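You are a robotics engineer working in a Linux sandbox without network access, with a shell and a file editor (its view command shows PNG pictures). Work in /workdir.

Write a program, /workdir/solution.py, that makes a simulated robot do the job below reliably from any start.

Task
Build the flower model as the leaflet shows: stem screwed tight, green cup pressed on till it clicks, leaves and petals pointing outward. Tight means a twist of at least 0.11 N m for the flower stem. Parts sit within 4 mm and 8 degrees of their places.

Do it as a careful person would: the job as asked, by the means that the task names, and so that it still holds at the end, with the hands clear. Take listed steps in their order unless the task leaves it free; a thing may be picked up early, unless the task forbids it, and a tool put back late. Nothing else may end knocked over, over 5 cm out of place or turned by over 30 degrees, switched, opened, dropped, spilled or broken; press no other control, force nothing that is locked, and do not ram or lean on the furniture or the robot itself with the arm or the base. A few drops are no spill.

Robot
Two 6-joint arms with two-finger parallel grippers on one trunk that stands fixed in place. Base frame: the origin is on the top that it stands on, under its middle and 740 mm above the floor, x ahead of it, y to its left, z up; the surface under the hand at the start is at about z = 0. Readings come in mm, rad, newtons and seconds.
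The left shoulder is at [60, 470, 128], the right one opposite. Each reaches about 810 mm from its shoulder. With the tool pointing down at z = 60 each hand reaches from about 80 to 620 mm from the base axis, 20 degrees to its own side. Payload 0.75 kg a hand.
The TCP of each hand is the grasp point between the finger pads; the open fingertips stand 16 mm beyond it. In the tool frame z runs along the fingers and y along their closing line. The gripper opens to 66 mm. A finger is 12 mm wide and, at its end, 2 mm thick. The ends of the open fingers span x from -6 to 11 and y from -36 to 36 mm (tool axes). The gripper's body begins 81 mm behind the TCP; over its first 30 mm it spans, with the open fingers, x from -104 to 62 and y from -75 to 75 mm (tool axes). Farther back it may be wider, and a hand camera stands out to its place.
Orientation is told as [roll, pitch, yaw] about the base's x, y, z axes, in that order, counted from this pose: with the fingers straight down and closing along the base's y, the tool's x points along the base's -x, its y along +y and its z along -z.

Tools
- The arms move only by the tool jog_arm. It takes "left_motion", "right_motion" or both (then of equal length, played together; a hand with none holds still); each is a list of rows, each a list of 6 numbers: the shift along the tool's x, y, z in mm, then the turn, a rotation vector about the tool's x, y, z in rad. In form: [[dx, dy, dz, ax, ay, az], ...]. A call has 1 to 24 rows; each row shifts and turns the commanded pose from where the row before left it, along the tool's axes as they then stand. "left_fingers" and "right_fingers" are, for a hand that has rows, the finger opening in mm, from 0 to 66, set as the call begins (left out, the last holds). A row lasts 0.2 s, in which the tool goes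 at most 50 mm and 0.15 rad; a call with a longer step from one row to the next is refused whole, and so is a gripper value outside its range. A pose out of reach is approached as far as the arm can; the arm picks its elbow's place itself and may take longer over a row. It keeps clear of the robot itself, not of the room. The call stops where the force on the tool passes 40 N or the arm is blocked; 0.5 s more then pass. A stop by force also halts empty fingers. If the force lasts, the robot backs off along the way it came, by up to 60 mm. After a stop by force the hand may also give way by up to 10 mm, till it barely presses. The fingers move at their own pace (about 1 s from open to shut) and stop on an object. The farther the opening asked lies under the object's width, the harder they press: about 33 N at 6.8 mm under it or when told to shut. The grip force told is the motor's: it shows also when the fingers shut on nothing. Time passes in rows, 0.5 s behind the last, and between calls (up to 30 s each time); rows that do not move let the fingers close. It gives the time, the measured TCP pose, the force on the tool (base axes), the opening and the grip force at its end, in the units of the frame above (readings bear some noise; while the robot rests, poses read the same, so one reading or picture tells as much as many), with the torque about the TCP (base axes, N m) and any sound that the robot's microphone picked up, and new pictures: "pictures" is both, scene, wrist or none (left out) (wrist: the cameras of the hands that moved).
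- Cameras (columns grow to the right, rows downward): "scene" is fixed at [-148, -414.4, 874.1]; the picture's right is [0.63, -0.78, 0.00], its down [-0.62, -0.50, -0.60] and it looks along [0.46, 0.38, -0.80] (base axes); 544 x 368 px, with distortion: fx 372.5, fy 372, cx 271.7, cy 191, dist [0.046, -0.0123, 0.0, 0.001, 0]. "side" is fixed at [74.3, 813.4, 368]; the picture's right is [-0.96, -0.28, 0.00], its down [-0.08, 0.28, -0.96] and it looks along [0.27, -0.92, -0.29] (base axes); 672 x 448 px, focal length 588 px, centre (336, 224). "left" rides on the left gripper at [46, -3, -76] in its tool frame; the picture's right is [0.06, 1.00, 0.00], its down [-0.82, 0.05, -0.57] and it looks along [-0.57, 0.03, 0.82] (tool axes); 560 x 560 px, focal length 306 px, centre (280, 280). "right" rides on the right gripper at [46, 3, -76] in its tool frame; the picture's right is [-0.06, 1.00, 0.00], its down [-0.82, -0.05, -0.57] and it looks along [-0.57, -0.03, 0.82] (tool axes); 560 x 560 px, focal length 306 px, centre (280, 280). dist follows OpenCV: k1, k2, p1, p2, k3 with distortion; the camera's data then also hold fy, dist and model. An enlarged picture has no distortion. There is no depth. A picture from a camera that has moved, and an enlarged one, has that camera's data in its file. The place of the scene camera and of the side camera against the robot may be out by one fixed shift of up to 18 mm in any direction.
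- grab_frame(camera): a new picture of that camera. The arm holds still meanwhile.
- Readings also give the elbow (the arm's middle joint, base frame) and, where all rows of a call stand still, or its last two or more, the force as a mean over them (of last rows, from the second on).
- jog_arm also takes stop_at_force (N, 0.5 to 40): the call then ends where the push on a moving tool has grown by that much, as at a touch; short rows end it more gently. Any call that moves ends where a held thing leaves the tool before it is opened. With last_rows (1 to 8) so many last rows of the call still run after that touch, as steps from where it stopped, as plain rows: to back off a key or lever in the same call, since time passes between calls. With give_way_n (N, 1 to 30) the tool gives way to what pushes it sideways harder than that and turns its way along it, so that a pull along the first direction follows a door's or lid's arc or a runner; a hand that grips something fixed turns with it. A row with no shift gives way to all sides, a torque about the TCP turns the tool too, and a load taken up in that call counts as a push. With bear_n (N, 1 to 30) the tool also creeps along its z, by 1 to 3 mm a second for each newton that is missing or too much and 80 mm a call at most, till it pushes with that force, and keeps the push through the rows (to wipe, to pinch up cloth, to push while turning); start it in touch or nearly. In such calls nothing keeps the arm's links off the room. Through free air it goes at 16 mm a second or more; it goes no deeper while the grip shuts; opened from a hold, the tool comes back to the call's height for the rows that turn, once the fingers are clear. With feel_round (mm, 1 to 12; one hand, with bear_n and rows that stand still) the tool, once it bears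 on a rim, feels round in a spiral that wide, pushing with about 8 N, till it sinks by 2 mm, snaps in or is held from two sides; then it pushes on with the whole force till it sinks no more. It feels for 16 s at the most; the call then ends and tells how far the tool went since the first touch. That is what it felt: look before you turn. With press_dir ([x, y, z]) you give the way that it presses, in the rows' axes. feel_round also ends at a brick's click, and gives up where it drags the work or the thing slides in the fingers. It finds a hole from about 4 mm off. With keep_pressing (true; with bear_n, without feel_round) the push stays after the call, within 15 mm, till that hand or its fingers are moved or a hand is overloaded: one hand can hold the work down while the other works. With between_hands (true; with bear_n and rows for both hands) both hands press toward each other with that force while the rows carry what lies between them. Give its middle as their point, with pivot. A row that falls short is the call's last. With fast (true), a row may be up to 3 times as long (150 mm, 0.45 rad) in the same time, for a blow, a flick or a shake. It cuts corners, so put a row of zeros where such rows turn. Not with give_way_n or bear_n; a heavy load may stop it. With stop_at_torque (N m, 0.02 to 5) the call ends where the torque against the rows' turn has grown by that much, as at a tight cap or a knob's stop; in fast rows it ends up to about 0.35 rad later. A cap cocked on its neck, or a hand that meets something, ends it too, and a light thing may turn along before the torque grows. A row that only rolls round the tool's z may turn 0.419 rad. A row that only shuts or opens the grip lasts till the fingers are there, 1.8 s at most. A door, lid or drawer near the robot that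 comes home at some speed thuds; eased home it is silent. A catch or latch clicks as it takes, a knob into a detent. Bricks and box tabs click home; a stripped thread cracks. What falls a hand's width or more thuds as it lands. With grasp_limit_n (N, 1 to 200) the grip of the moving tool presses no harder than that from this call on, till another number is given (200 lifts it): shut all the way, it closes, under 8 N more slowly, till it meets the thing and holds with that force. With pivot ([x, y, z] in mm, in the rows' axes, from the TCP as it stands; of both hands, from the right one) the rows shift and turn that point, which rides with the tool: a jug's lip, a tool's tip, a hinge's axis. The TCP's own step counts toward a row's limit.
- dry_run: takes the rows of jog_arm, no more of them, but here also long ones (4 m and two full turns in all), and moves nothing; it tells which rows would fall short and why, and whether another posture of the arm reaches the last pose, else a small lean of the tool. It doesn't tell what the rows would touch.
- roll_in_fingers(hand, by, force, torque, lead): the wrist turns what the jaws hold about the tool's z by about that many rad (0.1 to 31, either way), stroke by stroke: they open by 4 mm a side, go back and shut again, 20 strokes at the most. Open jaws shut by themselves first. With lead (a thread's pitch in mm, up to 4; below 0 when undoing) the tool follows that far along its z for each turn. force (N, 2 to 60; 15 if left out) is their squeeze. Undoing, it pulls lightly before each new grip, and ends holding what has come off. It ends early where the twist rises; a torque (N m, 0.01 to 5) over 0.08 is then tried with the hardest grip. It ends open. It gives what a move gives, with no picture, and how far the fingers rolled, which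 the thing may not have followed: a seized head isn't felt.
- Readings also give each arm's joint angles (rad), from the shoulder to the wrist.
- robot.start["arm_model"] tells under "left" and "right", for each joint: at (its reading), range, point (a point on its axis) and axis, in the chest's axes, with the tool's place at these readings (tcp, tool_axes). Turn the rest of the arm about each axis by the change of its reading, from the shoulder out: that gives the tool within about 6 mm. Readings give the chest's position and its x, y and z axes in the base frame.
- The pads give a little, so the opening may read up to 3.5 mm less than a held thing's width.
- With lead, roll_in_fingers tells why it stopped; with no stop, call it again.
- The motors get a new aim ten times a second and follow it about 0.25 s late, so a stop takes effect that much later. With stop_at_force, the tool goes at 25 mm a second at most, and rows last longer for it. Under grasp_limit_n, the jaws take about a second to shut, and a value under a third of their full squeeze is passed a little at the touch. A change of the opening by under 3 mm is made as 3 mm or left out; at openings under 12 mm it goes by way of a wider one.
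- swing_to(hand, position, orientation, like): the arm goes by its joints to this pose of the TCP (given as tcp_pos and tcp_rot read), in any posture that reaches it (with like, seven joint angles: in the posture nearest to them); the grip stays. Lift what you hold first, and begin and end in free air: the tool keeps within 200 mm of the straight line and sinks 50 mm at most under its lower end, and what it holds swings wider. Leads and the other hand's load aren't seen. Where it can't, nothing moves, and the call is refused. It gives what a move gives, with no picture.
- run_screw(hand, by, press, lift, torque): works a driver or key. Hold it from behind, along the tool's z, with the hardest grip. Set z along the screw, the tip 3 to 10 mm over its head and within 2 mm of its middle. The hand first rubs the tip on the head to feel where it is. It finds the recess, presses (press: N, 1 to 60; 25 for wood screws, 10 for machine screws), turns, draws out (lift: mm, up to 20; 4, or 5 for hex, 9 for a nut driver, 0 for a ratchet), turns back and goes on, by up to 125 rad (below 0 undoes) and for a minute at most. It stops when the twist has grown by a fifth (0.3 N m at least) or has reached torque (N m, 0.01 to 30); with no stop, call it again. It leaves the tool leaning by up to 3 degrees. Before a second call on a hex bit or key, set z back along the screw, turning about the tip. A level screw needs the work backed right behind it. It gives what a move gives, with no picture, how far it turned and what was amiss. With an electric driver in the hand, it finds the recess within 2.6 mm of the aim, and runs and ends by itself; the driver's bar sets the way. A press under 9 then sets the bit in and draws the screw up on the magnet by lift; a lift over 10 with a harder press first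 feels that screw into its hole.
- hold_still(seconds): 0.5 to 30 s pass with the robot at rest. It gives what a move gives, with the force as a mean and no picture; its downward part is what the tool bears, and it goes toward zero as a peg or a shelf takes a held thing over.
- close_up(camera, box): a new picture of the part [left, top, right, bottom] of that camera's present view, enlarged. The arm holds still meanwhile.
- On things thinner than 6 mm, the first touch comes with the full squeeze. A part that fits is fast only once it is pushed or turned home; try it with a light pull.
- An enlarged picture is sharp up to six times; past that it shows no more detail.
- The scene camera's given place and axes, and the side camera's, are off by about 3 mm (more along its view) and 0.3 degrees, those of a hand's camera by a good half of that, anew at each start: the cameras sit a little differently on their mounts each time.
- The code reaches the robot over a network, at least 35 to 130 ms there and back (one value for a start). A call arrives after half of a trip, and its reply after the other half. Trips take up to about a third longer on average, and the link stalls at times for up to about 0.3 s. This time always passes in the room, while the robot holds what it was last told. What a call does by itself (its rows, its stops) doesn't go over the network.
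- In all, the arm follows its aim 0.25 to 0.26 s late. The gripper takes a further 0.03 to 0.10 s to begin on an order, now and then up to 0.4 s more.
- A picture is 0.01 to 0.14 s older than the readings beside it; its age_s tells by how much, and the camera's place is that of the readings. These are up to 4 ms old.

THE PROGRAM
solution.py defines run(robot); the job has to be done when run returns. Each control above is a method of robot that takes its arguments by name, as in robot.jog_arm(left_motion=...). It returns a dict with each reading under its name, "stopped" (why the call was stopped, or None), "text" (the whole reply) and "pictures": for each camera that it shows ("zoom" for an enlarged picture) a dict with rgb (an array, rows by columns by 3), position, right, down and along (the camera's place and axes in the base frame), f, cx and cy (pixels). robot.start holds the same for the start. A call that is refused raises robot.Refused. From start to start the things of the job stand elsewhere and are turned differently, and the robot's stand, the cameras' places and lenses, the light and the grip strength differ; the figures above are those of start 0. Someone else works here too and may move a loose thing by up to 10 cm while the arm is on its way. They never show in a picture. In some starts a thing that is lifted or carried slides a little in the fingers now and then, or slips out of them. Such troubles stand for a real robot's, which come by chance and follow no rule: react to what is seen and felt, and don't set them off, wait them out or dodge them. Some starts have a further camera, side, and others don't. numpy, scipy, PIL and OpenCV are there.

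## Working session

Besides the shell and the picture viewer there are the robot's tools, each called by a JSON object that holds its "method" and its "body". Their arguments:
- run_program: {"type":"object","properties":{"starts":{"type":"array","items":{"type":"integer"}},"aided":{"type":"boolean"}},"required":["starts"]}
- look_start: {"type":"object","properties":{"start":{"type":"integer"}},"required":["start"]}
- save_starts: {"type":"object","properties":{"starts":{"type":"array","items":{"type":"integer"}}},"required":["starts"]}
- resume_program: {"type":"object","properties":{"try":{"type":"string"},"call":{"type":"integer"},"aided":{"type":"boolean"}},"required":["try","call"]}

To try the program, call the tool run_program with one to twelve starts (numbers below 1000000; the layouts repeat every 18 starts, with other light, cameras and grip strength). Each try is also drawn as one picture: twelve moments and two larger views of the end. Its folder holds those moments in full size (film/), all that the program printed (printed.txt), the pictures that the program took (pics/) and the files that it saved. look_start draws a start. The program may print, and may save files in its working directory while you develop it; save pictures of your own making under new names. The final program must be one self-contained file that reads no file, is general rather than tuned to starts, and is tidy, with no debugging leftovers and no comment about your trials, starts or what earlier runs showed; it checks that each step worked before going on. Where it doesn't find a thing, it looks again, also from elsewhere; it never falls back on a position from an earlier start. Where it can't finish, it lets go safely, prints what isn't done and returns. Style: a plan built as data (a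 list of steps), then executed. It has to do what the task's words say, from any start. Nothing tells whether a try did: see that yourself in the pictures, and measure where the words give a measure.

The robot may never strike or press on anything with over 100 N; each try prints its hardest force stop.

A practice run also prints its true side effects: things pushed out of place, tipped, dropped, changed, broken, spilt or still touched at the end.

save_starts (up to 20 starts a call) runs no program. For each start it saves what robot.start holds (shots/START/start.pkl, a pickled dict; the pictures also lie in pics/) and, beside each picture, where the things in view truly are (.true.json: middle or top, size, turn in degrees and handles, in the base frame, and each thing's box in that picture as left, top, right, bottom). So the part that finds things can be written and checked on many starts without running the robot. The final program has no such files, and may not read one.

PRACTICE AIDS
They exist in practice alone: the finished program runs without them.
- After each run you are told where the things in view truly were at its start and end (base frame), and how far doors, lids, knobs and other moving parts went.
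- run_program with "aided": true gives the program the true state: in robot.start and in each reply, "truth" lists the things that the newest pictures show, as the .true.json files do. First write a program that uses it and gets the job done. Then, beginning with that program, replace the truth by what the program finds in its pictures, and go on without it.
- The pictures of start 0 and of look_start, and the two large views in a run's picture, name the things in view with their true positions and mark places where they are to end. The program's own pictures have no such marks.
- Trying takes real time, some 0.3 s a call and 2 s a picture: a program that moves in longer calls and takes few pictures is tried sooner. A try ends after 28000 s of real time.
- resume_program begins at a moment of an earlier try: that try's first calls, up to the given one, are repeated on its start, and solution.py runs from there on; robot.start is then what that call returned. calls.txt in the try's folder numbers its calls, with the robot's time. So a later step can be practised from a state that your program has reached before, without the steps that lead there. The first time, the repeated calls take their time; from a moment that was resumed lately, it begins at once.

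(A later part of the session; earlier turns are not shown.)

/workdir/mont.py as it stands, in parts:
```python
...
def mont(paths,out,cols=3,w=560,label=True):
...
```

{"method": "run_program", "body": {"starts": [236,237,238,239,240,241,242,243,244,245,246,247]}}

```text
start 236: the program ran to its end; ended at 998 s after 786 calls; force stops 0; side effects: none; picture: runs/103_start236/film.png
truly, at the start (base frame, mm): flower model base middle [289.0, 104.0, 26.0], turned -88.0 degrees; model petal middle [181.0, 284.0, 8.0], turned 15.0 degrees; model petal middle [321.0, 423.0, 10.0], turned -93.0 degrees; model petal middle [430.0, 384.0, 35.0], turned -90.0 degrees; model petal middle [300.0, 264.0, 35.0], turned -90.0 degrees; model petal middle [390.0, 264.0, 35.0], turned -90.0 degrees; model leaf middle [460.0, -240.0, 41.0], turned -90.0 degrees; model leaf middle [355.0, -308.0, 7.0], turned 41.0 degrees; model stamen middle [253.0, -95.0, 44.0], turned -90.0 degrees; model stamen middle [253.0, -137.0, 44.0], turned -90.0 degrees; model stamen middle [253.0, -179.0, 44.0], turned -90.0 degrees; model stamen middle [253.0, -221.0, 44.0], turned -90.0 degrees; model stamen middle [253.0, -263.0, 44.0], turned -90.0 degrees; model pistil middle [244.0, -45.0, 47.0], turned 159.0 degrees; flower stem middle [305.0, -130.0, 67.0], turned -90.0 degrees; sepal cup middle [406.0, -68.0, 34.0], turned 1.0 degrees
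truly, at the end (base frame, mm): flower model base middle [289.0, 104.0, 26.0], turned -87.0 degrees; model petal middle [323.0, 18.0, 183.0], turned -68.0 degrees; model petal middle [218.0, 45.0, 183.0], turned -140.0 degrees; model petal middle [313.0, 193.0, 186.0], turned 76.0 degrees; model petal middle [211.0, 153.0, 185.0], turned 148.0 degrees; model petal middle [381.0, 109.0, 185.0], turned 4.0 degrees; model leaf middle [263.0, 23.0, 50.0], turned -107.0 degrees; model leaf middle [256.0, 183.0, 50.0], turned 113.0 degrees; model stamen middle [315.0, 125.0, 195.0], turned -166.0 degrees; model stamen middle [276.0, 136.0, 195.0], turned -97.0 degrees; model stamen middle [318.0, 85.0, 194.0], turned 33.0 degrees; model stamen middle [255.0, 101.0, 194.0], turned -11.0 degrees; model stamen middle [281.0, 71.0, 194.0], turned -13.0 degrees; model pistil middle [289.0, 103.0, 213.0], turned 151.0 degrees; flower stem middle [289.0, 104.0, 91.0], turned -80.0 degrees; sepal cup middle [287.0, 97.0, 163.0], turned -14.0 degrees
put in petal 4: the petal is not where it was
The flower is built.

start 237: the program ran to its end; ended at 1172 s after 850 calls; force stops 0; side effects: none; picture: runs/103_start237/film.png
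truly, at the start (base frame, mm): flower model base middle [306.0, -46.0, 26.0], turned -90.0 degrees; model petal middle [194.0, 283.0, 8.0], turned -30.0 degrees; model petal middle [339.0, 347.0, 11.0], turned -37.0 degrees; model petal middle [485.0, 361.0, 8.0], turned -89.0 degrees; model petal middle [189.0, 155.0, 8.0], turned 30.0 degrees; model petal middle [386.0, 148.0, 35.0], turned -90.0 degrees; model leaf middle [457.0, -356.0, 41.0], turned -90.0 degrees; model leaf middle [392.0, -357.0, 41.0], turned -90.0 degrees; model stamen middle [250.0, -211.0, 44.0], turned -90.0 degrees; model stamen middle [250.0, -253.0, 44.0], turned -90.0 degrees; model stamen middle [250.0, -295.0, 44.0], turned -90.0 degrees; model stamen middle [250.0, -337.0, 44.0], turned -90.0 degrees; model stamen middle [250.0, -379.0, 44.0], turned -90.0 degrees; model pistil middle [251.0, -158.0, 47.0], turned 36.0 degrees; flower stem middle [302.0, -246.0, 67.0], turned -90.0 degrees; sepal cup middle [396.0, -211.0, 34.0], turned -90.0 degrees
truly, at the end (base frame, mm): flower model base middle [306.0, -47.0, 26.0], turned -90.0 degrees; model petal middle [334.0, -135.0, 184.0], turned -72.0 degrees; model petal middle [231.0, 7.0, 184.0], turned 144.0 degrees; model petal middle [398.0, -48.0, 184.0], turned 0.0 degrees; model petal middle [231.0, -102.0, 184.0], turned -144.0 degrees; model petal middle [334.0, 40.0, 185.0], turned 72.0 degrees; model leaf middle [277.0, -128.0, 50.0], turned -110.0 degrees; model leaf middle [277.0, 33.0, 50.0], turned 110.0 degrees; model stamen middle [295.0, -80.0, 194.0], turned -75.0 degrees; model stamen middle [333.0, -28.0, 194.0], turned -83.0 degrees; model stamen middle [272.0, -48.0, 194.0], turned -105.0 degrees;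 model stamen middle [333.0, -68.0, 194.0], turned 9.0 degrees; model stamen middle [295.0, -16.0, 194.0], turned -12.0 degrees; model pistil middle [306.0, -48.0, 213.0], turned -112.0 degrees; flower stem middle [306.0, -47.0, 91.0], turned -88.0 degrees; sepal cup middle [298.0, -48.0, 163.0], turned -90.0 degrees
put in petal 4: the petal sits wrongly in the fingers
The flower is built.

start 238: the program ran to its end; ended at 1105 s after 842 calls; force stops 0; side effects: none; picture: runs/103_start238/film.png
truly, at the start (base frame, mm): flower model base middle [323.0, -3.0, 26.0], turned -19.0 degrees; model petal middle [203.0, 331.0, 6.0], turned -112.0 degrees; model petal middle [345.0, 284.0, 35.0], turned -90.0 degrees; model petal middle [467.0, 305.0, 15.0], turned 155.0 degrees; model petal middle [300.0, 164.0, 35.0], turned -90.0 degrees; model petal middle [390.0, 164.0, 35.0], turned -90.0 degrees; model leaf middle [460.0, -340.0, 41.0], turned -90.0 degrees; model leaf middle [395.0, -340.0, 41.0], turned -90.0 degrees; model stamen middle [253.0, -195.0, 44.0], turned -90.0 degrees; model stamen middle [253.0, -237.0, 44.0], turned -90.0 degrees; model stamen middle [253.0, -279.0, 44.0], turned -90.0 degrees; model stamen middle [253.0, -321.0, 44.0], turned -90.0 degrees; model stamen middle [253.0, -363.0, 44.0], turned -90.0 degrees; model pistil middle [295.0, -384.0, 47.0], turned -88.0 degrees; flower stem middle [305.0, -230.0, 67.0], turned -90.0 degrees; sepal cup middle [400.0, -195.0, 34.0], turned -90.0 degrees
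truly, at the end (base frame, mm): flower model base middle [323.0, -3.0, 26.0], turned -19.0 degrees; model petal middle [355.0, 83.0, 186.0], turned 69.0 degrees; model petal middle [347.0, -92.0, 184.0], turned -75.0 degrees; model petal middle [251.0, 55.0, 184.0], turned 141.0 degrees; model petal middle [246.0, -54.0, 183.0], turned -147.0 degrees; model petal middle [415.0, -8.0, 185.0], turned -3.0 degrees; model leaf middle [238.0, -4.0, 50.0], turned -179.0 degrees; model leaf middle [389.0, -57.0, 50.0], turned -39.0 degrees; model stamen middle [351.0, 15.0, 195.0], turned -132.0 degrees; model stamen middle [310.0, -35.0, 194.0], turned -79.0 degrees; model stamen middle [289.0, -2.0, 194.0], turned -108.0 degrees; model stamen middle [349.0, -25.0, 194.0], turned -9.0 degrees; model stamen middle [314.0, 29.0, 195.0], turned 105.0 degrees; model pistil middle [322.0, -4.0, 213.0], turned -16.0 degrees; flower stem middle [323.0, -3.0, 91.0], turned -110.0 degrees; sepal cup middle [316.0, -3.0, 163.0], turned -93.0 degrees
The flower is built.

start 239: the program ran to its end; ended at 1287 s after 945 calls; force stops 0; side effects: none; picture: runs/103_start239/film.png
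truly, at the start (base frame, mm): flower model base middle [311.0, 26.0, 26.0], turned 9.0 degrees; model petal middle [180.0, 285.0, 8.0], turned 2.0 degrees; model petal middle [342.0, 288.0, 35.0], turned -90.0 degrees; model petal middle [482.0, 376.0, 4.0], turned 173.0 degrees; model petal middle [296.0, 168.0, 35.0], turned -90.0 degrees; model petal middle [386.0, 168.0, 35.0], turned -90.0 degrees; model leaf middle [478.0, -401.0, 7.0], turned 84.0 degrees; model leaf middle [389.0, -336.0, 41.0], turned -90.0 degrees; model stamen middle [248.0, -191.0, 44.0], turned -90.0 degrees; model stamen middle [248.0, -233.0, 44.0], turned -90.0 degrees; model stamen middle [247.0, -275.0, 44.0], turned -90.0 degrees; model stamen middle [247.0, -317.0, 44.0], turned -90.0 degrees; model stamen middle [247.0, -359.0, 44.0], turned -90.0 degrees; model pistil middle [188.0, -254.0, 47.0], turned -133.0 degrees; flower stem middle [300.0, -226.0, 67.0], turned -90.0 degrees; sepal cup middle [394.0, -191.0, 34.0], turned -90.0 degrees
truly, at the end (base frame, mm): flower model base middle [311.0, 26.0, 26.0], turned 9.0 degrees; model petal middle [377.0, -39.0, 184.0], turned -44.0 degrees; model petal middle [270.0, -57.0, 184.0], turned -116.0 degrees; model petal middle [392.0, 69.0, 185.0], turned 28.0 degrees; model petal middle [220.0, 39.0, 184.0], turned 172.0 degrees; model petal middle [295.0, 116.0, 185.0], turned 100.0 degrees; model leaf middle [395.0, 10.0, 50.0], turned -11.0 degrees; model leaf middle [236.0, -16.0, 50.0], turned -151.0 degrees; model stamen middle [326.0, 57.0, 194.0], turned -131.0 degrees; model stamen middle [344.0, 21.0, 194.0], turned 64.0 degrees; model stamen middle [287.0, 49.0, 194.0], turned -30.0 degrees; model stamen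 middle [281.0, 9.0, 194.0], turned -63.0 degrees; model stamen middle [316.0, -8.0, 194.0], turned -52.0 degrees; model pistil middle [311.0, 25.0, 213.0], turned -85.0 degrees; flower stem middle [311.0, 26.0, 91.0], turned -104.0 degrees; sepal cup middle [304.0, 22.0, 163.0], turned -62.0 degrees
put in leaf 1: the leaf does not find its hole
put in leaf 1: the leaf sits wrongly in the fingers
The flower is built.

start 240: the program ran to its end; ended at 972 s after 749 calls; force stops 0; side effects: none; picture: runs/103_start240/film.png
truly, at the start (base frame, mm): flower model base middle [224.0, 14.0, 26.0], turned 87.0 degrees; model petal middle [20.0, 270.0, 4.0], turned -89.0 degrees; model petal middle [228.0, 347.0, 13.0], turned -110.0 degrees; model petal middle [378.0, 303.0, 35.0], turned -90.0 degrees; model petal middle [249.0, 183.0, 35.0], turned -90.0 degrees; model petal middle [339.0, 183.0, 35.0], turned -90.0 degrees; model leaf middle [409.0, -322.0, 41.0], turned -90.0 degrees; model leaf middle [344.0, -322.0, 41.0], turned -90.0 degrees; model stamen middle [202.0, -176.0, 44.0], turned -90.0 degrees; model stamen middle [202.0, -218.0, 44.0], turned -90.0 degrees; model stamen middle [202.0, -260.0, 44.0], turned -90.0 degrees; model stamen middle [202.0, -302.0, 44.0], turned -90.0 degrees; model stamen middle [202.0, -344.0, 44.0], turned -90.0 degrees; model pistil middle [146.0, -268.0, 47.0], turned 33.0 degrees; flower stem middle [254.0, -211.0, 67.0], turned -90.0 degrees; sepal cup middle [348.0, -176.0, 34.0], turned -90.0 degrees
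truly, at the end (base frame, mm): flower model base middle [224.0, 13.0, 26.0], turned 87.0 degrees; model petal middle [295.0, -45.0, 184.0], turned -39.0 degrees; model petal middle [190.0, -73.0, 184.0], turned -111.0 degrees; model petal middle [301.0, 63.0, 185.0], turned 33.0 degrees; model petal middle [131.0, 18.0, 184.0], turned 177.0 degrees; model petal middle [200.0, 102.0, 185.0], turned 105.0 degrees; model leaf middle [257.0, 92.0, 50.0], turned 67.0 degrees; model leaf middle [248.0, -69.0, 50.0], turned -73.0 degrees; model stamen middle [257.0, 11.0, 194.0], turned -51.0 degrees; model stamen middle [236.0, 44.0, 194.0], turned -78.0 degrees; model stamen middle [197.0, 34.0, 194.0], turned -36.0 degrees; model stamen middle [195.0, -6.0, 194.0], turned -143.0 degrees; model stamen middle [233.0, -20.0, 194.0], turned -108.0 degrees; model pistil middle [223.0, 12.0, 213.0], turned 100.0 degrees; flower stem middle [224.0, 13.0, 91.0], turned -78.0 degrees; sepal cup middle [217.0, 9.0, 163.0], turned -57.0 degrees
The flower is built.

start 241: the program ran to its end; ended at 1055 s after 786 calls; force stops 0; side effects: none; picture: runs/103_start241/film.png
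truly, at the start (base frame, mm): flower model base middle [271.0, -22.0, 26.0], turned -19.0 degrees; model petal middle [194.0, 219.0, 8.0], turned -5.0 degrees; model petal middle [345.0, 284.0, 35.0], turned -90.0 degrees; model petal middle [496.0, 319.0, 5.0], turned 106.0 degrees; model petal middle [300.0, 164.0, 35.0], turned -90.0 degrees; model petal middle [390.0, 164.0, 35.0], turned -90.0 degrees; model leaf middle [460.0, -340.0, 41.0], turned -90.0 degrees; model leaf middle [395.0, -340.0, 41.0], turned -90.0 degrees; model stamen middle [253.0, -195.0, 44.0], turned -90.0 degrees; model stamen middle [253.0, -237.0, 44.0], turned -90.0 degrees; model stamen middle [253.0, -279.0, 44.0], turned -90.0 degrees; model stamen middle [253.0, -321.0, 44.0], turned -90.0 degrees; model stamen middle [253.0, -363.0, 44.0], turned -90.0 degrees; model pistil middle [220.0, -485.0, 11.0], turned -174.0 degrees; flower stem middle [305.0, -230.0, 67.0], turned -90.0 degrees; sepal cup middle [400.0, -195.0, 34.0], turned -90.0 degrees
truly, at the end (base frame, mm): flower model base middle [271.0, -22.0, 26.0], turned -19.0 degrees; model petal middle [299.0, -110.0, 184.0], turned -72.0 degrees; model petal middle [197.0, 33.0, 184.0], turned 144.0 degrees; model petal middle [363.0, -23.0, 184.0], turned 0.0 degrees; model petal middle [196.0, -76.0, 184.0], turned -144.0 degrees; model petal middle [299.0, 65.0, 185.0], turned 72.0 degrees; model leaf middle [185.0, -23.0, 50.0], turned -179.0 degrees; model leaf middle [337.0, -77.0, 50.0], turned -39.0 degrees; model stamen middle [260.0, -55.0, 194.0], turned -111.0 degrees; model stamen middle [237.0, -22.0, 194.0], turned -91.0 degrees; model stamen middle [298.0, -3.0, 194.0], turned -85.0 degrees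; model stamen middle [260.0, 10.0, 194.0], turned -44.0 degrees; model stamen middle [298.0, -43.0, 194.0], turned 9.0 degrees; model pistil middle [270.0, -23.0, 213.0], turned -142.0 degrees; flower stem middle [271.0, -22.0, 91.0], turned -59.0 degrees; sepal cup middle [263.0, -22.0, 163.0], turned -90.0 degrees
put in the pistil: the right arm was stopped: stopped in row 9 (right hand): the held thing left the tool; the commanded pose is now the measured one
The flower is built.

start 242: the program ran to its end; ended at 1107 s after 800 calls; force stops 0; side effects: none; picture: runs/103_start242/film.png
truly, at the start (base frame, mm): flower model base middle [338.0, 14.0, 26.0], turned -179.0 degrees; model petal middle [244.0, 300.0, 35.0], turned -90.0 degrees; model petal middle [199.0, 155.0, 8.0], turned -4.0 degrees; model petal middle [493.0, 365.0, 4.0], turned 142.0 degrees; model petal middle [284.0, 180.0, 35.0], turned -90.0 degrees; model petal middle [374.0, 180.0, 35.0], turned -90.0 degrees; model leaf middle [444.0, -324.0, 41.0], turned -90.0 degrees; model leaf middle [379.0, -324.0, 41.0], turned -90.0 degrees; model stamen middle [237.0, -179.0, 44.0], turned -90.0 degrees; model stamen middle [237.0, -221.0, 44.0], turned -90.0 degrees; model stamen middle [237.0, -263.0, 44.0], turned -90.0 degrees; model stamen middle [237.0, -305.0, 44.0], turned -90.0 degrees; model stamen middle [237.0, -347.0, 44.0], turned -90.0 degrees; model pistil middle [199.0, -183.0, 47.0], turned 52.0 degrees; flower stem middle [289.0, -214.0, 67.0], turned -90.0 degrees; sepal cup middle [384.0, -179.0, 34.0], turned -90.0 degrees
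truly, at the end (base frame, mm): flower model base middle [340.0, 13.0, 26.0], turned 180.0 degrees; model petal middle [286.0, 87.0, 186.0], turned 126.0 degrees; model petal middle [339.0, -80.0, 182.0], turned -90.0 degrees; model petal middle [427.0, -17.0, 185.0], turned -18.0 degrees; model petal middle [395.0, 86.0, 187.0], turned 54.0 degrees; model petal middle [252.0, -15.0, 182.0], turned -162.0 degrees; model leaf middle [260.0, 43.0, 50.0], turned 160.0 degrees; model leaf middle [421.0, 42.0, 50.0], turned 20.0 degrees; model stamen middle [340.0, 46.0, 195.0], turned -111.0 degrees; model stamen middle [372.0, 22.0, 195.0], turned -147.0 degrees; model stamen middle [307.0, 22.0, 194.0], turned -154.0 degrees; model stamen middle [359.0, -16.0, 194.0], turned -52.0 degrees; model stamen middle [320.0, -15.0, 193.0], turned -70.0 degrees; model pistil middle [339.0, 11.0, 213.0], turned 90.0 degrees; flower stem middle [340.0, 13.0, 91.0], turned -105.0 degrees; sepal cup middle [336.0, 7.0, 163.0], turned -36.0 degrees
The flower is built.

start 243: the program ran to its end; ended at 1008 s after 773 calls; force stops 0; side effects: none; picture: runs/103_start243/film.png
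truly, at the start (base frame, mm): flower model base middle [290.0, 113.0, 26.0], turned -91.0 degrees; model petal middle [223.0, 445.0, 7.0], turned -146.0 degrees; model petal middle [345.0, 384.0, 35.0], turned -90.0 degrees; model petal middle [430.0, 384.0, 35.0], turned -90.0 degrees; model petal middle [300.0, 264.0, 35.0], turned -90.0 degrees; model petal middle [390.0, 264.0, 35.0], turned -90.0 degrees; model leaf middle [460.0, -240.0, 41.0], turned -90.0 degrees; model leaf middle [188.0, -304.0, 3.0], turned -67.0 degrees; model stamen middle [253.0, -95.0, 44.0], turned -90.0 degrees; model stamen middle [253.0, -137.0, 44.0], turned -90.0 degrees; model stamen middle [253.0, -179.0, 44.0], turned -90.0 degrees; model stamen middle [253.0, -221.0, 44.0], turned -90.0 degrees; model stamen middle [253.0, -263.0, 44.0], turned -90.0 degrees; model pistil middle [331.0, -290.0, 47.0], turned 173.0 degrees; flower stem middle [305.0, -130.0, 67.0], turned -90.0 degrees; sepal cup middle [400.0, -95.0, 34.0], turned -90.0 degrees
truly, at the end (base frame, mm): flower model base middle [291.0, 112.0, 26.0], turned -91.0 degrees; model petal middle [318.0, 200.0, 186.0], turned 72.0 degrees; model petal middle [382.0, 112.0, 185.0], turned 0.0 degrees; model petal middle [216.0, 57.0, 183.0], turned -144.0 degrees; model petal middle [215.0, 166.0, 184.0], turned 144.0 degrees; model petal middle [319.0, 24.0, 184.0], turned -72.0 degrees; model leaf middle [261.0, 32.0, 50.0], turned -111.0 degrees; model leaf middle [263.0, 193.0, 50.0], turned 109.0 degrees; model stamen middle [317.0, 132.0, 195.0], turned -171.0 degrees; model stamen middle [280.0, 144.0, 195.0], turned -100.0 degrees; model stamen middle [256.0, 111.0, 194.0], turned -60.0 degrees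; model stamen middle [279.0, 80.0, 194.0], turned -125.0 degrees; model stamen middle [318.0, 92.0, 195.0], turned -154.0 degrees; model pistil middle [290.0, 112.0, 213.0], turned 106.0 degrees; flower stem middle [291.0, 112.0, 91.0], turned -73.0 degrees; sepal cup middle [283.0, 112.0, 163.0], turned -90.0 degrees
The flower is built.

start 244: the program ran to its end; ended at 1059 s after 779 calls; force stops 0; side effects: none; picture: runs/103_start244/film.png
truly, at the start (base frame, mm): flower model base middle [363.0, 15.0, 26.0], turned -19.0 degrees; model petal middle [107.0, 178.0, 4.0], turned -91.0 degrees; model petal middle [345.0, 284.0, 35.0], turned -90.0 degrees; model petal middle [497.0, 357.0, 4.0], turned 118.0 degrees; model petal middle [300.0, 164.0, 35.0], turned -90.0 degrees; model petal middle [390.0, 164.0, 35.0], turned -90.0 degrees; model leaf middle [460.0, -340.0, 41.0], turned -90.0 degrees; model leaf middle [395.0, -340.0, 41.0], turned -90.0 degrees; model stamen middle [253.0, -195.0, 44.0], turned -90.0 degrees; model stamen middle [253.0, -237.0, 44.0], turned -90.0 degrees; model stamen middle [253.0, -279.0, 44.0], turned -90.0 degrees; model stamen middle [253.0, -321.0, 44.0], turned -90.0 degrees; model stamen middle [253.0, -363.0, 44.0], turned -90.0 degrees; model pistil middle [101.0, -333.0, 11.0], turned -88.0 degrees; flower stem middle [305.0, -230.0, 67.0], turned -90.0 degrees; sepal cup middle [400.0, -195.0, 34.0], turned -90.0 degrees
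truly, at the end (base frame, mm): flower model base middle [361.0, 14.0, 26.0], turned -22.0 degrees; model petal middle [380.0, -77.0, 183.0], turned -78.0 degrees; model petal middle [281.0, -32.0, 183.0], turned -151.0 degrees; model petal middle [452.0, 4.0, 185.0], turned -6.0 degrees; model petal middle [293.0, 76.0, 185.0], turned 137.0 degrees; model petal middle [399.0, 98.0, 185.0], turned 66.0 degrees; model leaf middle [275.0, 17.0, 50.0], turned 178.0 degrees; model leaf middle [425.0, -43.0, 50.0], turned -42.0 degrees; model stamen middle [390.0, 30.0, 195.0], turned -155.0 degrees; model stamen middle [354.0, 47.0, 195.0], turned -114.0 degrees; model stamen middle [327.0, 17.0, 194.0], turned -146.0 degrees; model stamen middle [385.0, -10.0, 194.0], turned -70.0 degrees; model stamen middle [346.0, -17.0, 194.0], turned -55.0 degrees; model pistil middle [361.0, 13.0, 213.0], turned -117.0 degrees; flower stem middle [361.0, 14.0, 91.0], turned -80.0 degrees; sepal cup middle [353.0, 15.0, 163.0], turned -96.0 degrees
The flower is built.

start 245: the program ran to its end; ended at 920 s after 735 calls; force stops 0; side effects: none; picture: runs/103_start245/film.png
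truly, at the start (base frame, mm): flower model base middle [258.0, 7.0, 26.0], turned 142.0 degrees; model petal middle [213.0, 323.0, 10.0], turned -83.0 degrees; model petal middle [320.0, 287.0, 35.0], turned -89.0 degrees; model petal middle [440.0, 357.0, 8.0], turned -52.0 degrees; model petal middle [277.0, 166.0, 35.0], turned -89.0 degrees; model petal middle [367.0, 168.0, 35.0], turned -89.0 degrees; model leaf middle [446.0, -335.0, 41.0], turned -89.0 degrees; model leaf middle [381.0, -336.0, 41.0], turned -89.0 degrees; model stamen middle [237.0, -193.0, 44.0], turned -89.0 degrees; model stamen middle [238.0, -235.0, 44.0], turned -89.0 degrees; model stamen middle [238.0, -277.0, 44.0], turned -89.0 degrees; model stamen middle [239.0, -319.0, 44.0], turned -89.0 degrees; model stamen middle [240.0, -361.0, 44.0], turned -89.0 degrees; model pistil middle [185.0, -251.0, 47.0], turned 131.0 degrees; flower stem middle [289.0, -228.0, 67.0], turned -89.0 degrees; sepal cup middle [383.0, -191.0, 34.0], turned -89.0 degrees
truly, at the end (base frame, mm): flower model base middle [258.0, 7.0, 26.0], turned 142.0 degrees; model petal middle [258.0, 98.0, 185.0], turned 90.0 degrees; model petal middle [170.0, 35.0, 184.0], turned 162.0 degrees; model petal middle [312.0, -68.0, 184.0], turned -54.0 degrees; model petal middle [346.0, 35.0, 185.0], turned 18.0 degrees; model petal middle [203.0, -68.0, 183.0], turned -126.0 degrees; model leaf middle [340.0, -21.0, 50.0], turned -18.0 degrees; model leaf middle [213.0, 80.0, 50.0], turned 122.0 degrees; model stamen middle [225.0, -5.0, 194.0], turned -100.0 degrees; model stamen middle [290.0, -4.0, 194.0], turned -19.0 degrees; model stamen middle [238.0, 33.0, 194.0], turned -160.0 degrees; model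 stamen middle [257.0, -28.0, 194.0], turned -45.0 degrees; model stamen middle [278.0, 34.0, 195.0], turned -67.0 degrees; model pistil middle [258.0, 6.0, 213.0], turned 159.0 degrees; flower stem middle [258.0, 7.0, 91.0], turned -53.0 degrees; sepal cup middle [251.0, 4.0, 163.0], turned -72.0 degrees
The flower is built.

start 246: the program ran to its end; ended at 1028 s after 767 calls; force stops 0; side effects: none; picture: runs/103_start246/film.png
truly, at the start (base frame, mm): flower model base middle [205.0, 15.0, 26.0], turned -87.0 degrees; model petal middle [210.0, 334.0, 35.0], turned -90.0 degrees; model petal middle [295.0, 334.0, 35.0], turned -90.0 degrees; model petal middle [448.0, 409.0, 4.0], turned 122.0 degrees; model petal middle [250.0, 214.0, 35.0], turned -90.0 degrees; model petal middle [340.0, 214.0, 35.0], turned -90.0 degrees; model leaf middle [410.0, -290.0, 41.0], turned -90.0 degrees; model leaf middle [345.0, -290.0, 41.0], turned -90.0 degrees; model stamen middle [203.0, -145.0, 44.0], turned -90.0 degrees; model stamen middle [203.0, -187.0, 44.0], turned -90.0 degrees; model stamen middle [203.0, -229.0, 44.0], turned -90.0 degrees; model stamen middle [203.0, -271.0, 44.0], turned -90.0 degrees; model stamen middle [203.0, -313.0, 44.0], turned -90.0 degrees; model pistil middle [221.0, -446.0, 11.0], turned 5.0 degrees; flower stem middle [255.0, -180.0, 67.0], turned -90.0 degrees; sepal cup middle [350.0, -145.0, 34.0], turned -90.0 degrees
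truly, at the end (base frame, mm): flower model base middle [205.0, 15.0, 26.0], turned -88.0 degrees; model petal middle [132.0, -42.0, 184.0], turned -142.0 degrees; model petal middle [297.0, 19.0, 184.0], turned 2.0 degrees; model petal middle [128.0, 66.0, 184.0], turned 146.0 degrees; model petal middle [237.0, -72.0, 184.0], turned -70.0 degrees; model petal middle [229.0, 104.0, 185.0], turned 74.0 degrees; model leaf middle [180.0, -67.0, 50.0], turned -108.0 degrees; model leaf middle [173.0, 94.0, 50.0], turned 112.0 degrees; model stamen middle [196.0, -19.0, 194.0], turned -59.0 degrees; model stamen middle [233.0, -4.0, 194.0], turned 11.0 degrees; model stamen middle [231.0, 35.0, 194.0], turned -97.0 degrees; model stamen middle [193.0, 46.0, 194.0], turned -85.0 degrees; model stamen middle [171.0, 13.0, 194.0], turned -151.0 degrees; model pistil middle [205.0, 14.0, 213.0], turned -46.0 degrees; flower stem middle [205.0, 15.0, 91.0], turned -93.0 degrees; sepal cup middle [197.0, 15.0, 163.0], turned -88.0 degrees
The flower is built.

start 247: the program ran to its end; ended at 1081 s after 774 calls; force stops 0; side effects: none; picture: runs/103_start247/film.png
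truly, at the start (base frame, mm): flower model base middle [269.0, 67.0, 26.0], turned -57.0 degrees; model petal middle [128.0, 280.0, 4.0], turned -149.0 degrees; model petal middle [274.0, 429.0, 15.0], turned -137.0 degrees; model petal middle [489.0, 372.0, 8.0], turned 178.0 degrees; model petal middle [291.0, 245.0, 35.0], turned -89.0 degrees; model petal middle [381.0, 247.0, 35.0], turned -89.0 degrees; model leaf middle [459.0, -257.0, 41.0], turned -89.0 degrees; model leaf middle [394.0, -258.0, 41.0], turned -89.0 degrees; model stamen middle [249.0, -114.0, 44.0], turned -89.0 degrees; model stamen middle [250.0, -156.0, 44.0], turned -89.0 degrees; model stamen middle [251.0, -198.0, 44.0], turned -89.0 degrees; model stamen middle [251.0, -240.0, 44.0], turned -89.0 degrees; model stamen middle [252.0, -282.0, 44.0], turned -89.0 degrees; model pistil middle [196.0, -65.0, 47.0], turned -143.0 degrees; flower stem middle [302.0, -149.0, 67.0], turned -89.0 degrees; sepal cup middle [396.0, -112.0, 34.0], turned -89.0 degrees
truly, at the end (base frame, mm): flower model base middle [269.0, 66.0, 26.0], turned -57.0 degrees; model petal middle [341.0, 9.0, 184.0], turned -38.0 degrees; model petal middle [237.0, -21.0, 182.0], turned -110.0 degrees; model petal middle [242.0, 154.0, 186.0], turned 106.0 degrees; model petal middle [345.0, 117.0, 187.0], turned 34.0 degrees; model petal middle [176.0, 69.0, 183.0], turned 178.0 degrees; model leaf middle [289.0, -17.0, 50.0], turned -77.0 degrees; model leaf middle [200.0, 118.0, 50.0], turned 143.0 degrees; model stamen middle [240.0, 46.0, 194.0], turned -131.0 degrees; model stamen middle [302.0, 64.0, 195.0], turned -167.0 degrees; model stamen middle [280.0, 98.0, 195.0], turned -135.0 degrees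; model stamen middle [277.0, 33.0, 194.0], turned -15.0 degrees; model stamen middle [241.0, 86.0, 194.0], turned 113.0 degrees; model pistil middle [268.0, 65.0, 213.0], turned -126.0 degrees; flower stem middle [269.0, 66.0, 91.0], turned -86.0 degrees; sepal cup middle [262.0, 62.0, 163.0], turned -56.0 degrees
The flower is built.
```

```bash
cd /workdir; ls runs/103_start236 runs/103_start236/film; cat dev/m_final.py | head -60; cat mont.py
```

```text
runs/103_start236:
calls.txt
film
film.png
pics
printed.txt
solution.py

runs/103_start236/film:
00_0s.png
01_36s.png
02_77s.png
03_119s.png
04_185s.png
05_261s.png
06_326s.png
07_448s.png
08_614s.png
09_764s.png
10_892s.png
11_998s.png
import glob,re,sys,collections
res=collections.defaultdict(list)
for f in sorted(glob.glob('/workdir/runs/0[3-9]*/trace.txt')):
    kind=None;L=None;bs=[]
    def fin():
        global L,bs
        if L is not None and bs:
            # split: second push begins where forces restart 3,3,3,4.. ; use tail
            fs=[b[0] for b in bs];seq=[3,3,3,4,5,6,7]
            best=None
            for k in range(len(bs)+1):
                tail=fs[k:]
                if tail==seq[:len(tail)] and (k>0 and (L+bs[k-1][1]<({'cup':7.5,'stem':8.5}.get(kind,10.5))+0.15)):
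                    best=k;break
            if best is not None:
                h=L+bs[best-1][1]+(bs[-1][1] if best<len(bs) else 0)
                res[kind].append((round(h,1),len(bs)-best,f.split('/')[-2]))
        L=None;bs=[]
    for l in open(f):
        w=l.split();b=re.findall(r'\[([^\]]*)\]',l)
        if len(w)<2: continue
        if w[1]=='TAKE': fin();kind=w[2]
        elif w[1]=='lower': L=float(b[0].split()[2]);bs=[]
        elif w[1]=='bear':
            if L is not None: bs.append((int(w[2]),float(b[1].split()[2])))
        elif w[1] in('SEATED','fit','SETBACK'): fin()
for k,v in res.items():
    v.sort(reverse=True);print(k,len(v),[(a,b) for a,b,c in v[:14]],'min',v[-1][0])
import sys,cv2,numpy as np
def mont(paths,out,cols=3,w=560,label=True):
    ims=[]
    for p in paths:
        im=cv2.imread(p) if isinstance(p,str) else p
        s=w/im.shape[1]; im=cv2.resize(im,(w,int(im.shape[0]*s)),interpolation=cv2.INTER_AREA if s<1 else cv2.INTER_CUBIC)
        if label and isinstance(p,str): cv2.putText(im,p.split('/')[-1][:-4],(3,14),0,0.5,(0,255,255),1)
        ims.append(im)
    h=max(i.shape[0] for i in ims)
    ims=[np.pad(i,((0,h-i.shape[0]),(0,0),(0,0))) for i in ims]
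    while len(ims)%cols: ims.append(np.zeros_like(ims[0]))
    cv2.imwrite(out,np.vstack([np.hstack(ims[k:k+cols]) for k in range(0,len(ims),cols)]))
if __name__=='__main__':
    mont(sys.argv[4:],sys.argv[1],int(sys.argv[2]),int(sys.argv[3]))
```

{"method": "run_program", "body": {"starts": [248,249,250,251,252,253]}}

```text
start 248: the program ran to its end; ended at 1125 s after 851 calls; force stops 0; side effects: none; picture: runs/104_start248/film.png
truly, at the start (base frame, mm): flower model base middle [354.0, 7.0, 26.0], turned -90.0 degrees; model petal middle [128.0, 319.0, 4.0], turned -95.0 degrees; model petal middle [345.0, 284.0, 35.0], turned -90.0 degrees; model petal middle [508.0, 347.0, 8.0], turned -155.0 degrees; model petal middle [300.0, 164.0, 35.0], turned -90.0 degrees; model petal middle [390.0, 164.0, 35.0], turned -90.0 degrees; model leaf middle [460.0, -340.0, 41.0], turned -90.0 degrees; model leaf middle [395.0, -340.0, 41.0], turned -90.0 degrees; model stamen middle [253.0, -195.0, 44.0], turned -90.0 degrees; model stamen middle [253.0, -237.0, 44.0], turned -90.0 degrees; model stamen middle [253.0, -279.0, 44.0], turned -90.0 degrees; model stamen middle [253.0, -321.0, 44.0], turned -90.0 degrees; model stamen middle [253.0, -363.0, 44.0], turned -90.0 degrees; model pistil middle [328.0, -386.0, 47.0], turned -83.0 degrees; flower stem middle [305.0, -230.0, 67.0], turned -90.0 degrees; sepal cup middle [400.0, -195.0, 34.0], turned -90.0 degrees
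truly, at the end (base frame, mm): flower model base middle [353.0, 8.0, 26.0], turned -90.0 degrees; model petal middle [382.0, 95.0, 186.0], turned 71.0 degrees; model petal middle [445.0, 7.0, 185.0], turned 0.0 degrees; model petal middle [380.0, -81.0, 183.0], turned -72.0 degrees; model petal middle [278.0, -46.0, 183.0], turned -145.0 degrees; model petal middle [278.0, 62.0, 184.0], turned 143.0 degrees; model leaf middle [323.0, -72.0, 50.0], turned -110.0 degrees; model leaf middle [324.0, 89.0, 50.0], turned 110.0 degrees; model stamen middle [380.0, 27.0, 195.0], turned -159.0 degrees; model stamen middle [342.0, 40.0, 195.0], turned -108.0 degrees; model stamen middle [319.0, 8.0, 194.0], turned -101.0 degrees; model stamen middle [380.0, -13.0, 194.0], turned -47.0 degrees; model stamen middle [341.0, -25.0, 194.0], turned -56.0 degrees; model pistil middle [352.0, 7.0, 213.0], turned -59.0 degrees; flower stem middle [353.0, 8.0, 91.0], turned -79.0 degrees; sepal cup middle [345.0, 8.0, 163.0], turned -91.0 degrees
The flower is built.

start 249: the program ran to its end; ended at 1068 s after 825 calls; force stops 0; side effects: none; picture: runs/104_start249/film.png
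truly, at the start (base frame, mm): flower model base middle [350.0, -17.0, 26.0], turned -12.0 degrees; model petal middle [199.0, 316.0, 15.0], turned 4.0 degrees; model petal middle [330.0, 283.0, 35.0], turned -89.0 degrees; model petal middle [497.0, 357.0, 4.0], turned -72.0 degrees; model petal middle [286.0, 163.0, 35.0], turned -89.0 degrees; model petal middle [376.0, 164.0, 35.0], turned -89.0 degrees; model leaf middle [501.0, -376.0, 3.0], turned -108.0 degrees; model leaf middle [329.0, -402.0, 7.0], turned 116.0 degrees; model stamen middle [245.0, -197.0, 44.0], turned -89.0 degrees; model stamen middle [245.0, -239.0, 44.0], turned -89.0 degrees; model stamen middle [246.0, -281.0, 44.0], turned -89.0 degrees; model stamen middle [247.0, -323.0, 44.0], turned -89.0 degrees; model stamen middle [247.0, -365.0, 44.0], turned -89.0 degrees; model pistil middle [211.0, -376.0, 47.0], turned 107.0 degrees; flower stem middle [297.0, -231.0, 67.0], turned -89.0 degrees; sepal cup middle [391.0, -195.0, 34.0], turned -89.0 degrees
truly, at the end (base frame, mm): flower model base middle [350.0, -18.0, 26.0], turned -12.0 degrees; model petal middle [441.0, -6.0, 185.0], turned 8.0 degrees; model petal middle [366.0, 72.0, 186.0], turned 80.0 degrees; model petal middle [389.0, -102.0, 184.0], turned -64.0 degrees; model petal middle [268.0, 26.0, 184.0], turned 152.0 degrees; model petal middle [283.0, -82.0, 183.0], turned -136.0 degrees; model leaf middle [422.0, -63.0, 50.0], turned -32.0 degrees; model leaf middle [265.0, -30.0, 50.0], turned -172.0 degrees; model stamen middle [373.0, 5.0, 195.0], turned -122.0 degrees; model stamen middle [316.0, -23.0, 194.0], turned -101.0 degrees; model stamen middle [379.0, -35.0, 194.0], turned -54.0 degrees; model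 stamen middle [334.0, 13.0, 195.0], turned 70.0 degrees; model stamen middle [343.0, -52.0, 194.0], turned -56.0 degrees; model pistil middle [349.0, -18.0, 213.0], turned 175.0 degrees; flower stem middle [350.0, -18.0, 91.0], turned -111.0 degrees; sepal cup middle [342.0, -19.0, 163.0], turned -82.0 degrees
The flower is built.

start 250: the program ran to its end; ended at 1014 s after 796 calls; force stops 0; side effects: none; picture: runs/104_start250/film.png
truly, at the start (base frame, mm): flower model base middle [256.0, 46.0, 26.0], turned 87.0 degrees; model petal middle [258.0, 398.0, 14.0], turned -45.0 degrees; model petal middle [345.0, 334.0, 35.0], turned -90.0 degrees; model petal middle [430.0, 334.0, 35.0], turned -90.0 degrees; model petal middle [300.0, 214.0, 35.0], turned -90.0 degrees; model petal middle [390.0, 214.0, 35.0], turned -90.0 degrees; model leaf middle [460.0, -290.0, 41.0], turned -90.0 degrees; model leaf middle [395.0, -290.0, 41.0], turned -90.0 degrees; model stamen middle [253.0, -145.0, 44.0], turned -90.0 degrees; model stamen middle [253.0, -187.0, 44.0], turned -90.0 degrees; model stamen middle [253.0, -229.0, 44.0], turned -90.0 degrees; model stamen middle [253.0, -271.0, 44.0], turned -90.0 degrees; model stamen middle [253.0, -313.0, 44.0], turned -90.0 degrees; model pistil middle [196.0, -188.0, 47.0], turned 141.0 degrees; flower stem middle [305.0, -180.0, 67.0], turned -90.0 degrees; sepal cup middle [400.0, -145.0, 34.0], turned -90.0 degrees
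truly, at the end (base frame, mm): flower model base middle [256.0, 46.0, 26.0], turned 87.0 degrees; model petal middle [328.0, -12.0, 184.0], turned -39.0 degrees; model petal middle [164.0, 49.0, 184.0], turned 177.0 degrees; model petal middle [224.0, -41.0, 184.0], turned -111.0 degrees; model petal middle [232.0, 134.0, 185.0], turned 105.0 degrees; model petal middle [333.0, 96.0, 185.0], turned 33.0 degrees; model leaf middle [281.0, -36.0, 50.0], turned -73.0 degrees; model leaf middle [289.0, 125.0, 50.0], turned 67.0 degrees; model stamen middle [268.0, 77.0, 194.0], turned 70.0 degrees; model stamen middle [227.0, 26.0, 194.0], turned -84.0 degrees; model stamen middle [290.0, 44.0, 194.0], turned -111.0 degrees; model stamen middle [230.0, 66.0, 194.0], turned -145.0 degrees; model stamen middle [265.0, 12.0, 194.0], turned -89.0 degrees; model pistil middle [256.0, 45.0, 213.0], turned 163.0 degrees; flower stem middle [256.0, 46.0, 91.0], turned -64.0 degrees; sepal cup middle [250.0, 41.0, 163.0], turned -57.0 degrees
The flower is built.

start 251: the program ran to its end; ended at 1107 s after 789 calls; force stops 0; side effects: none; picture: runs/104_start251/film.png
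truly, at the start (base frame, mm): flower model base middle [263.0, 36.0, 26.0], turned -171.0 degrees; model petal middle [203.0, 389.0, 11.0], turned -54.0 degrees; model petal middle [328.0, 335.0, 35.0], turned -89.0 degrees; model petal middle [523.0, 321.0, 4.0], turned 113.0 degrees; model petal middle [286.0, 214.0, 35.0], turned -89.0 degrees; model petal middle [376.0, 216.0, 35.0], turned -89.0 degrees; model leaf middle [523.0, -363.0, 3.0], turned 29.0 degrees; model leaf middle [393.0, -288.0, 41.0], turned -89.0 degrees; model stamen middle [248.0, -146.0, 44.0], turned -89.0 degrees; model stamen middle [249.0, -188.0, 44.0], turned -89.0 degrees; model stamen middle [250.0, -230.0, 44.0], turned -89.0 degrees; model stamen middle [251.0, -272.0, 44.0], turned -89.0 degrees; model stamen middle [252.0, -314.0, 44.0], turned -89.0 degrees; model pistil middle [325.0, -347.0, 47.0], turned -175.0 degrees; flower stem middle [301.0, -180.0, 67.0], turned -89.0 degrees; sepal cup middle [394.0, -142.0, 34.0], turned -89.0 degrees
truly, at the end (base frame, mm): flower model base middle [263.0, 36.0, 26.0], turned -171.0 degrees; model petal middle [199.0, 103.0, 184.0], turned 134.0 degrees; model petal middle [180.0, -4.0, 184.0], turned -154.0 degrees; model petal middle [276.0, -55.0, 184.0], turned -82.0 degrees; model petal middle [354.0, 19.0, 184.0], turned -10.0 degrees; model petal middle [307.0, 117.0, 185.0], turned 62.0 degrees; model leaf middle [338.0, 77.0, 50.0], turned 29.0 degrees; model leaf middle [179.0, 53.0, 50.0], turned 169.0 degrees; model stamen middle [230.0, 42.0, 194.0], turned -165.0 degrees; model stamen middle [286.0, 11.0, 194.0], turned -41.0 degrees; model stamen middle [246.0, 6.0, 194.0], turned -72.0 degrees; model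 stamen middle [294.0, 50.0, 194.0], turned -96.0 degrees; model stamen middle [258.0, 69.0, 194.0], turned 162.0 degrees; model pistil middle [263.0, 36.0, 213.0], turned -131.0 degrees; flower stem middle [263.0, 36.0, 91.0], turned -80.0 degrees; sepal cup middle [256.0, 37.0, 163.0], turned -100.0 degrees
The flower is built.

start 252: the program ran to its end; ended at 1187 s after 855 calls; force stops 0; side effects: none; picture: runs/104_start252/film.png
truly, at the start (base frame, mm): flower model base middle [338.0, -11.0, 26.0], turned 87.0 degrees; model petal middle [213.0, 347.0, 5.0], turned 25.0 degrees; model petal middle [345.0, 284.0, 35.0], turned -90.0 degrees; model petal middle [430.0, 284.0, 35.0], turned -90.0 degrees; model petal middle [300.0, 164.0, 35.0], turned -90.0 degrees; model petal middle [390.0, 164.0, 35.0], turned -90.0 degrees; model leaf middle [460.0, -340.0, 41.0], turned -90.0 degrees; model leaf middle [341.0, -431.0, 3.0], turned -166.0 degrees; model stamen middle [253.0, -195.0, 44.0], turned -90.0 degrees; model stamen middle [253.0, -237.0, 44.0], turned -90.0 degrees; model stamen middle [253.0, -279.0, 44.0], turned -90.0 degrees; model stamen middle [253.0, -321.0, 44.0], turned -90.0 degrees; model stamen middle [253.0, -363.0, 44.0], turned -90.0 degrees; model pistil middle [278.0, -137.0, 47.0], turned 37.0 degrees; flower stem middle [305.0, -230.0, 67.0], turned -90.0 degrees; sepal cup middle [400.0, -195.0, 34.0], turned -90.0 degrees
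truly, at the end (base frame, mm): flower model base middle [338.0, -11.0, 26.0], turned 87.0 degrees; model petal middle [308.0, 76.0, 185.0], turned 108.0 degrees; model petal middle [309.0, -99.0, 183.0], turned -108.0 degrees; model petal middle [412.0, -65.0, 184.0], turned -36.0 degrees; model petal middle [411.0, 43.0, 185.0], turned 36.0 degrees; model petal middle [245.0, -12.0, 184.0], turned -180.0 degrees; model leaf middle [370.0, 68.0, 50.0], turned 67.0 degrees; model leaf middle [363.0, -93.0, 50.0], turned -73.0 degrees; model stamen middle [347.0, 20.0, 195.0], turned -121.0 degrees; model stamen middle [371.0, -12.0, 194.0], turned -147.0 degrees; model stamen middle [310.0, -32.0, 194.0], turned -84.0 degrees; model stamen middle [310.0, 8.0, 194.0], turned -133.0 degrees; model stamen middle [348.0, -45.0, 194.0], turned -25.0 degrees; model pistil middle [337.0, -12.0, 213.0], turned 87.0 degrees; flower stem middle [338.0, -11.0, 91.0], turned -153.0 degrees; sepal cup middle [331.0, -16.0, 163.0], turned -54.0 degrees
put in petal 3: the fingers do not get round the petal
The flower is built.

start 253: the program ran to its end; ended at 1083 s after 794 calls; force stops 0; side effects: none; picture: runs/104_start253/film.png
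truly, at the start (base frame, mm): flower model base middle [332.0, 121.0, 26.0], turned -175.0 degrees; model petal middle [126.0, 320.0, 4.0], turned -31.0 degrees; model petal middle [343.0, 392.0, 35.0], turned -90.0 degrees; model petal middle [510.0, 430.0, 5.0], turned 116.0 degrees; model petal middle [297.0, 272.0, 35.0], turned -90.0 degrees; model petal middle [387.0, 272.0, 35.0], turned -90.0 degrees; model leaf middle [474.0, -306.0, 7.0], turned 96.0 degrees; model leaf middle [391.0, -233.0, 41.0], turned -90.0 degrees; model stamen middle [249.0, -87.0, 44.0], turned -90.0 degrees; model stamen middle [249.0, -129.0, 44.0], turned -90.0 degrees; model stamen middle [249.0, -171.0, 44.0], turned -90.0 degrees; model stamen middle [249.0, -213.0, 44.0], turned -90.0 degrees; model stamen middle [248.0, -255.0, 44.0], turned -90.0 degrees; model pistil middle [296.0, -249.0, 47.0], turned -95.0 degrees; flower stem middle [301.0, -122.0, 67.0], turned -90.0 degrees; sepal cup middle [396.0, -87.0, 34.0], turned -90.0 degrees
truly, at the end (base frame, mm): flower model base middle [332.0, 121.0, 26.0], turned -175.0 degrees; model petal middle [247.0, 84.0, 184.0], turned -157.0 degrees; model petal middle [422.0, 100.0, 184.0], turned -13.0 degrees; model petal middle [340.0, 29.0, 183.0], turned -85.0 degrees; model petal middle [272.0, 190.0, 186.0], turned 131.0 degrees; model petal middle [380.0, 199.0, 185.0], turned 59.0 degrees; model leaf middle [409.0, 158.0, 50.0], turned 25.0 degrees; model leaf middle [249.0, 143.0, 50.0], turned 165.0 degrees; model stamen middle [329.0, 154.0, 195.0], turned -91.0 degrees; model stamen middle [363.0, 133.0, 194.0], turned -128.0 degrees; model stamen middle [299.0, 128.0, 195.0], turned -62.0 degrees;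 model stamen middle [315.0, 91.0, 194.0], turned 12.0 degrees; model stamen middle [354.0, 95.0, 194.0], turned -180.0 degrees; model pistil middle [332.0, 120.0, 213.0], turned -167.0 degrees; flower stem middle [332.0, 121.0, 91.0], turned -89.0 degrees; sepal cup middle [325.0, 122.0, 163.0], turned -103.0 degrees
The flower is built.
```

```bash
cd /workdir && python3 - <<'E'
import glob,cv2,numpy as np
from mont import mont
fs=[sorted(glob.glob(d+'/film/*.png'))[-1] for d in sorted(glob.glob('runs/10[34]_start2*'))]
print(cv2.imread(fs[0]).shape, cv2.imread('runs/103_start236/film.png').shape)
ims=[]
for f in fs:
    im=cv2.imread(f);cv2.putText(im,f.split('/')[1][-3:],(5,40),0,0.9,(0,255,255),2);ims.append(im)
mont(ims[:9],'v/end_a.png',3,600);mont(ims[9:],'v/end_b.png',3,600)
E
```

```text
(400, 640, 3) (1000, 1280, 3)
```

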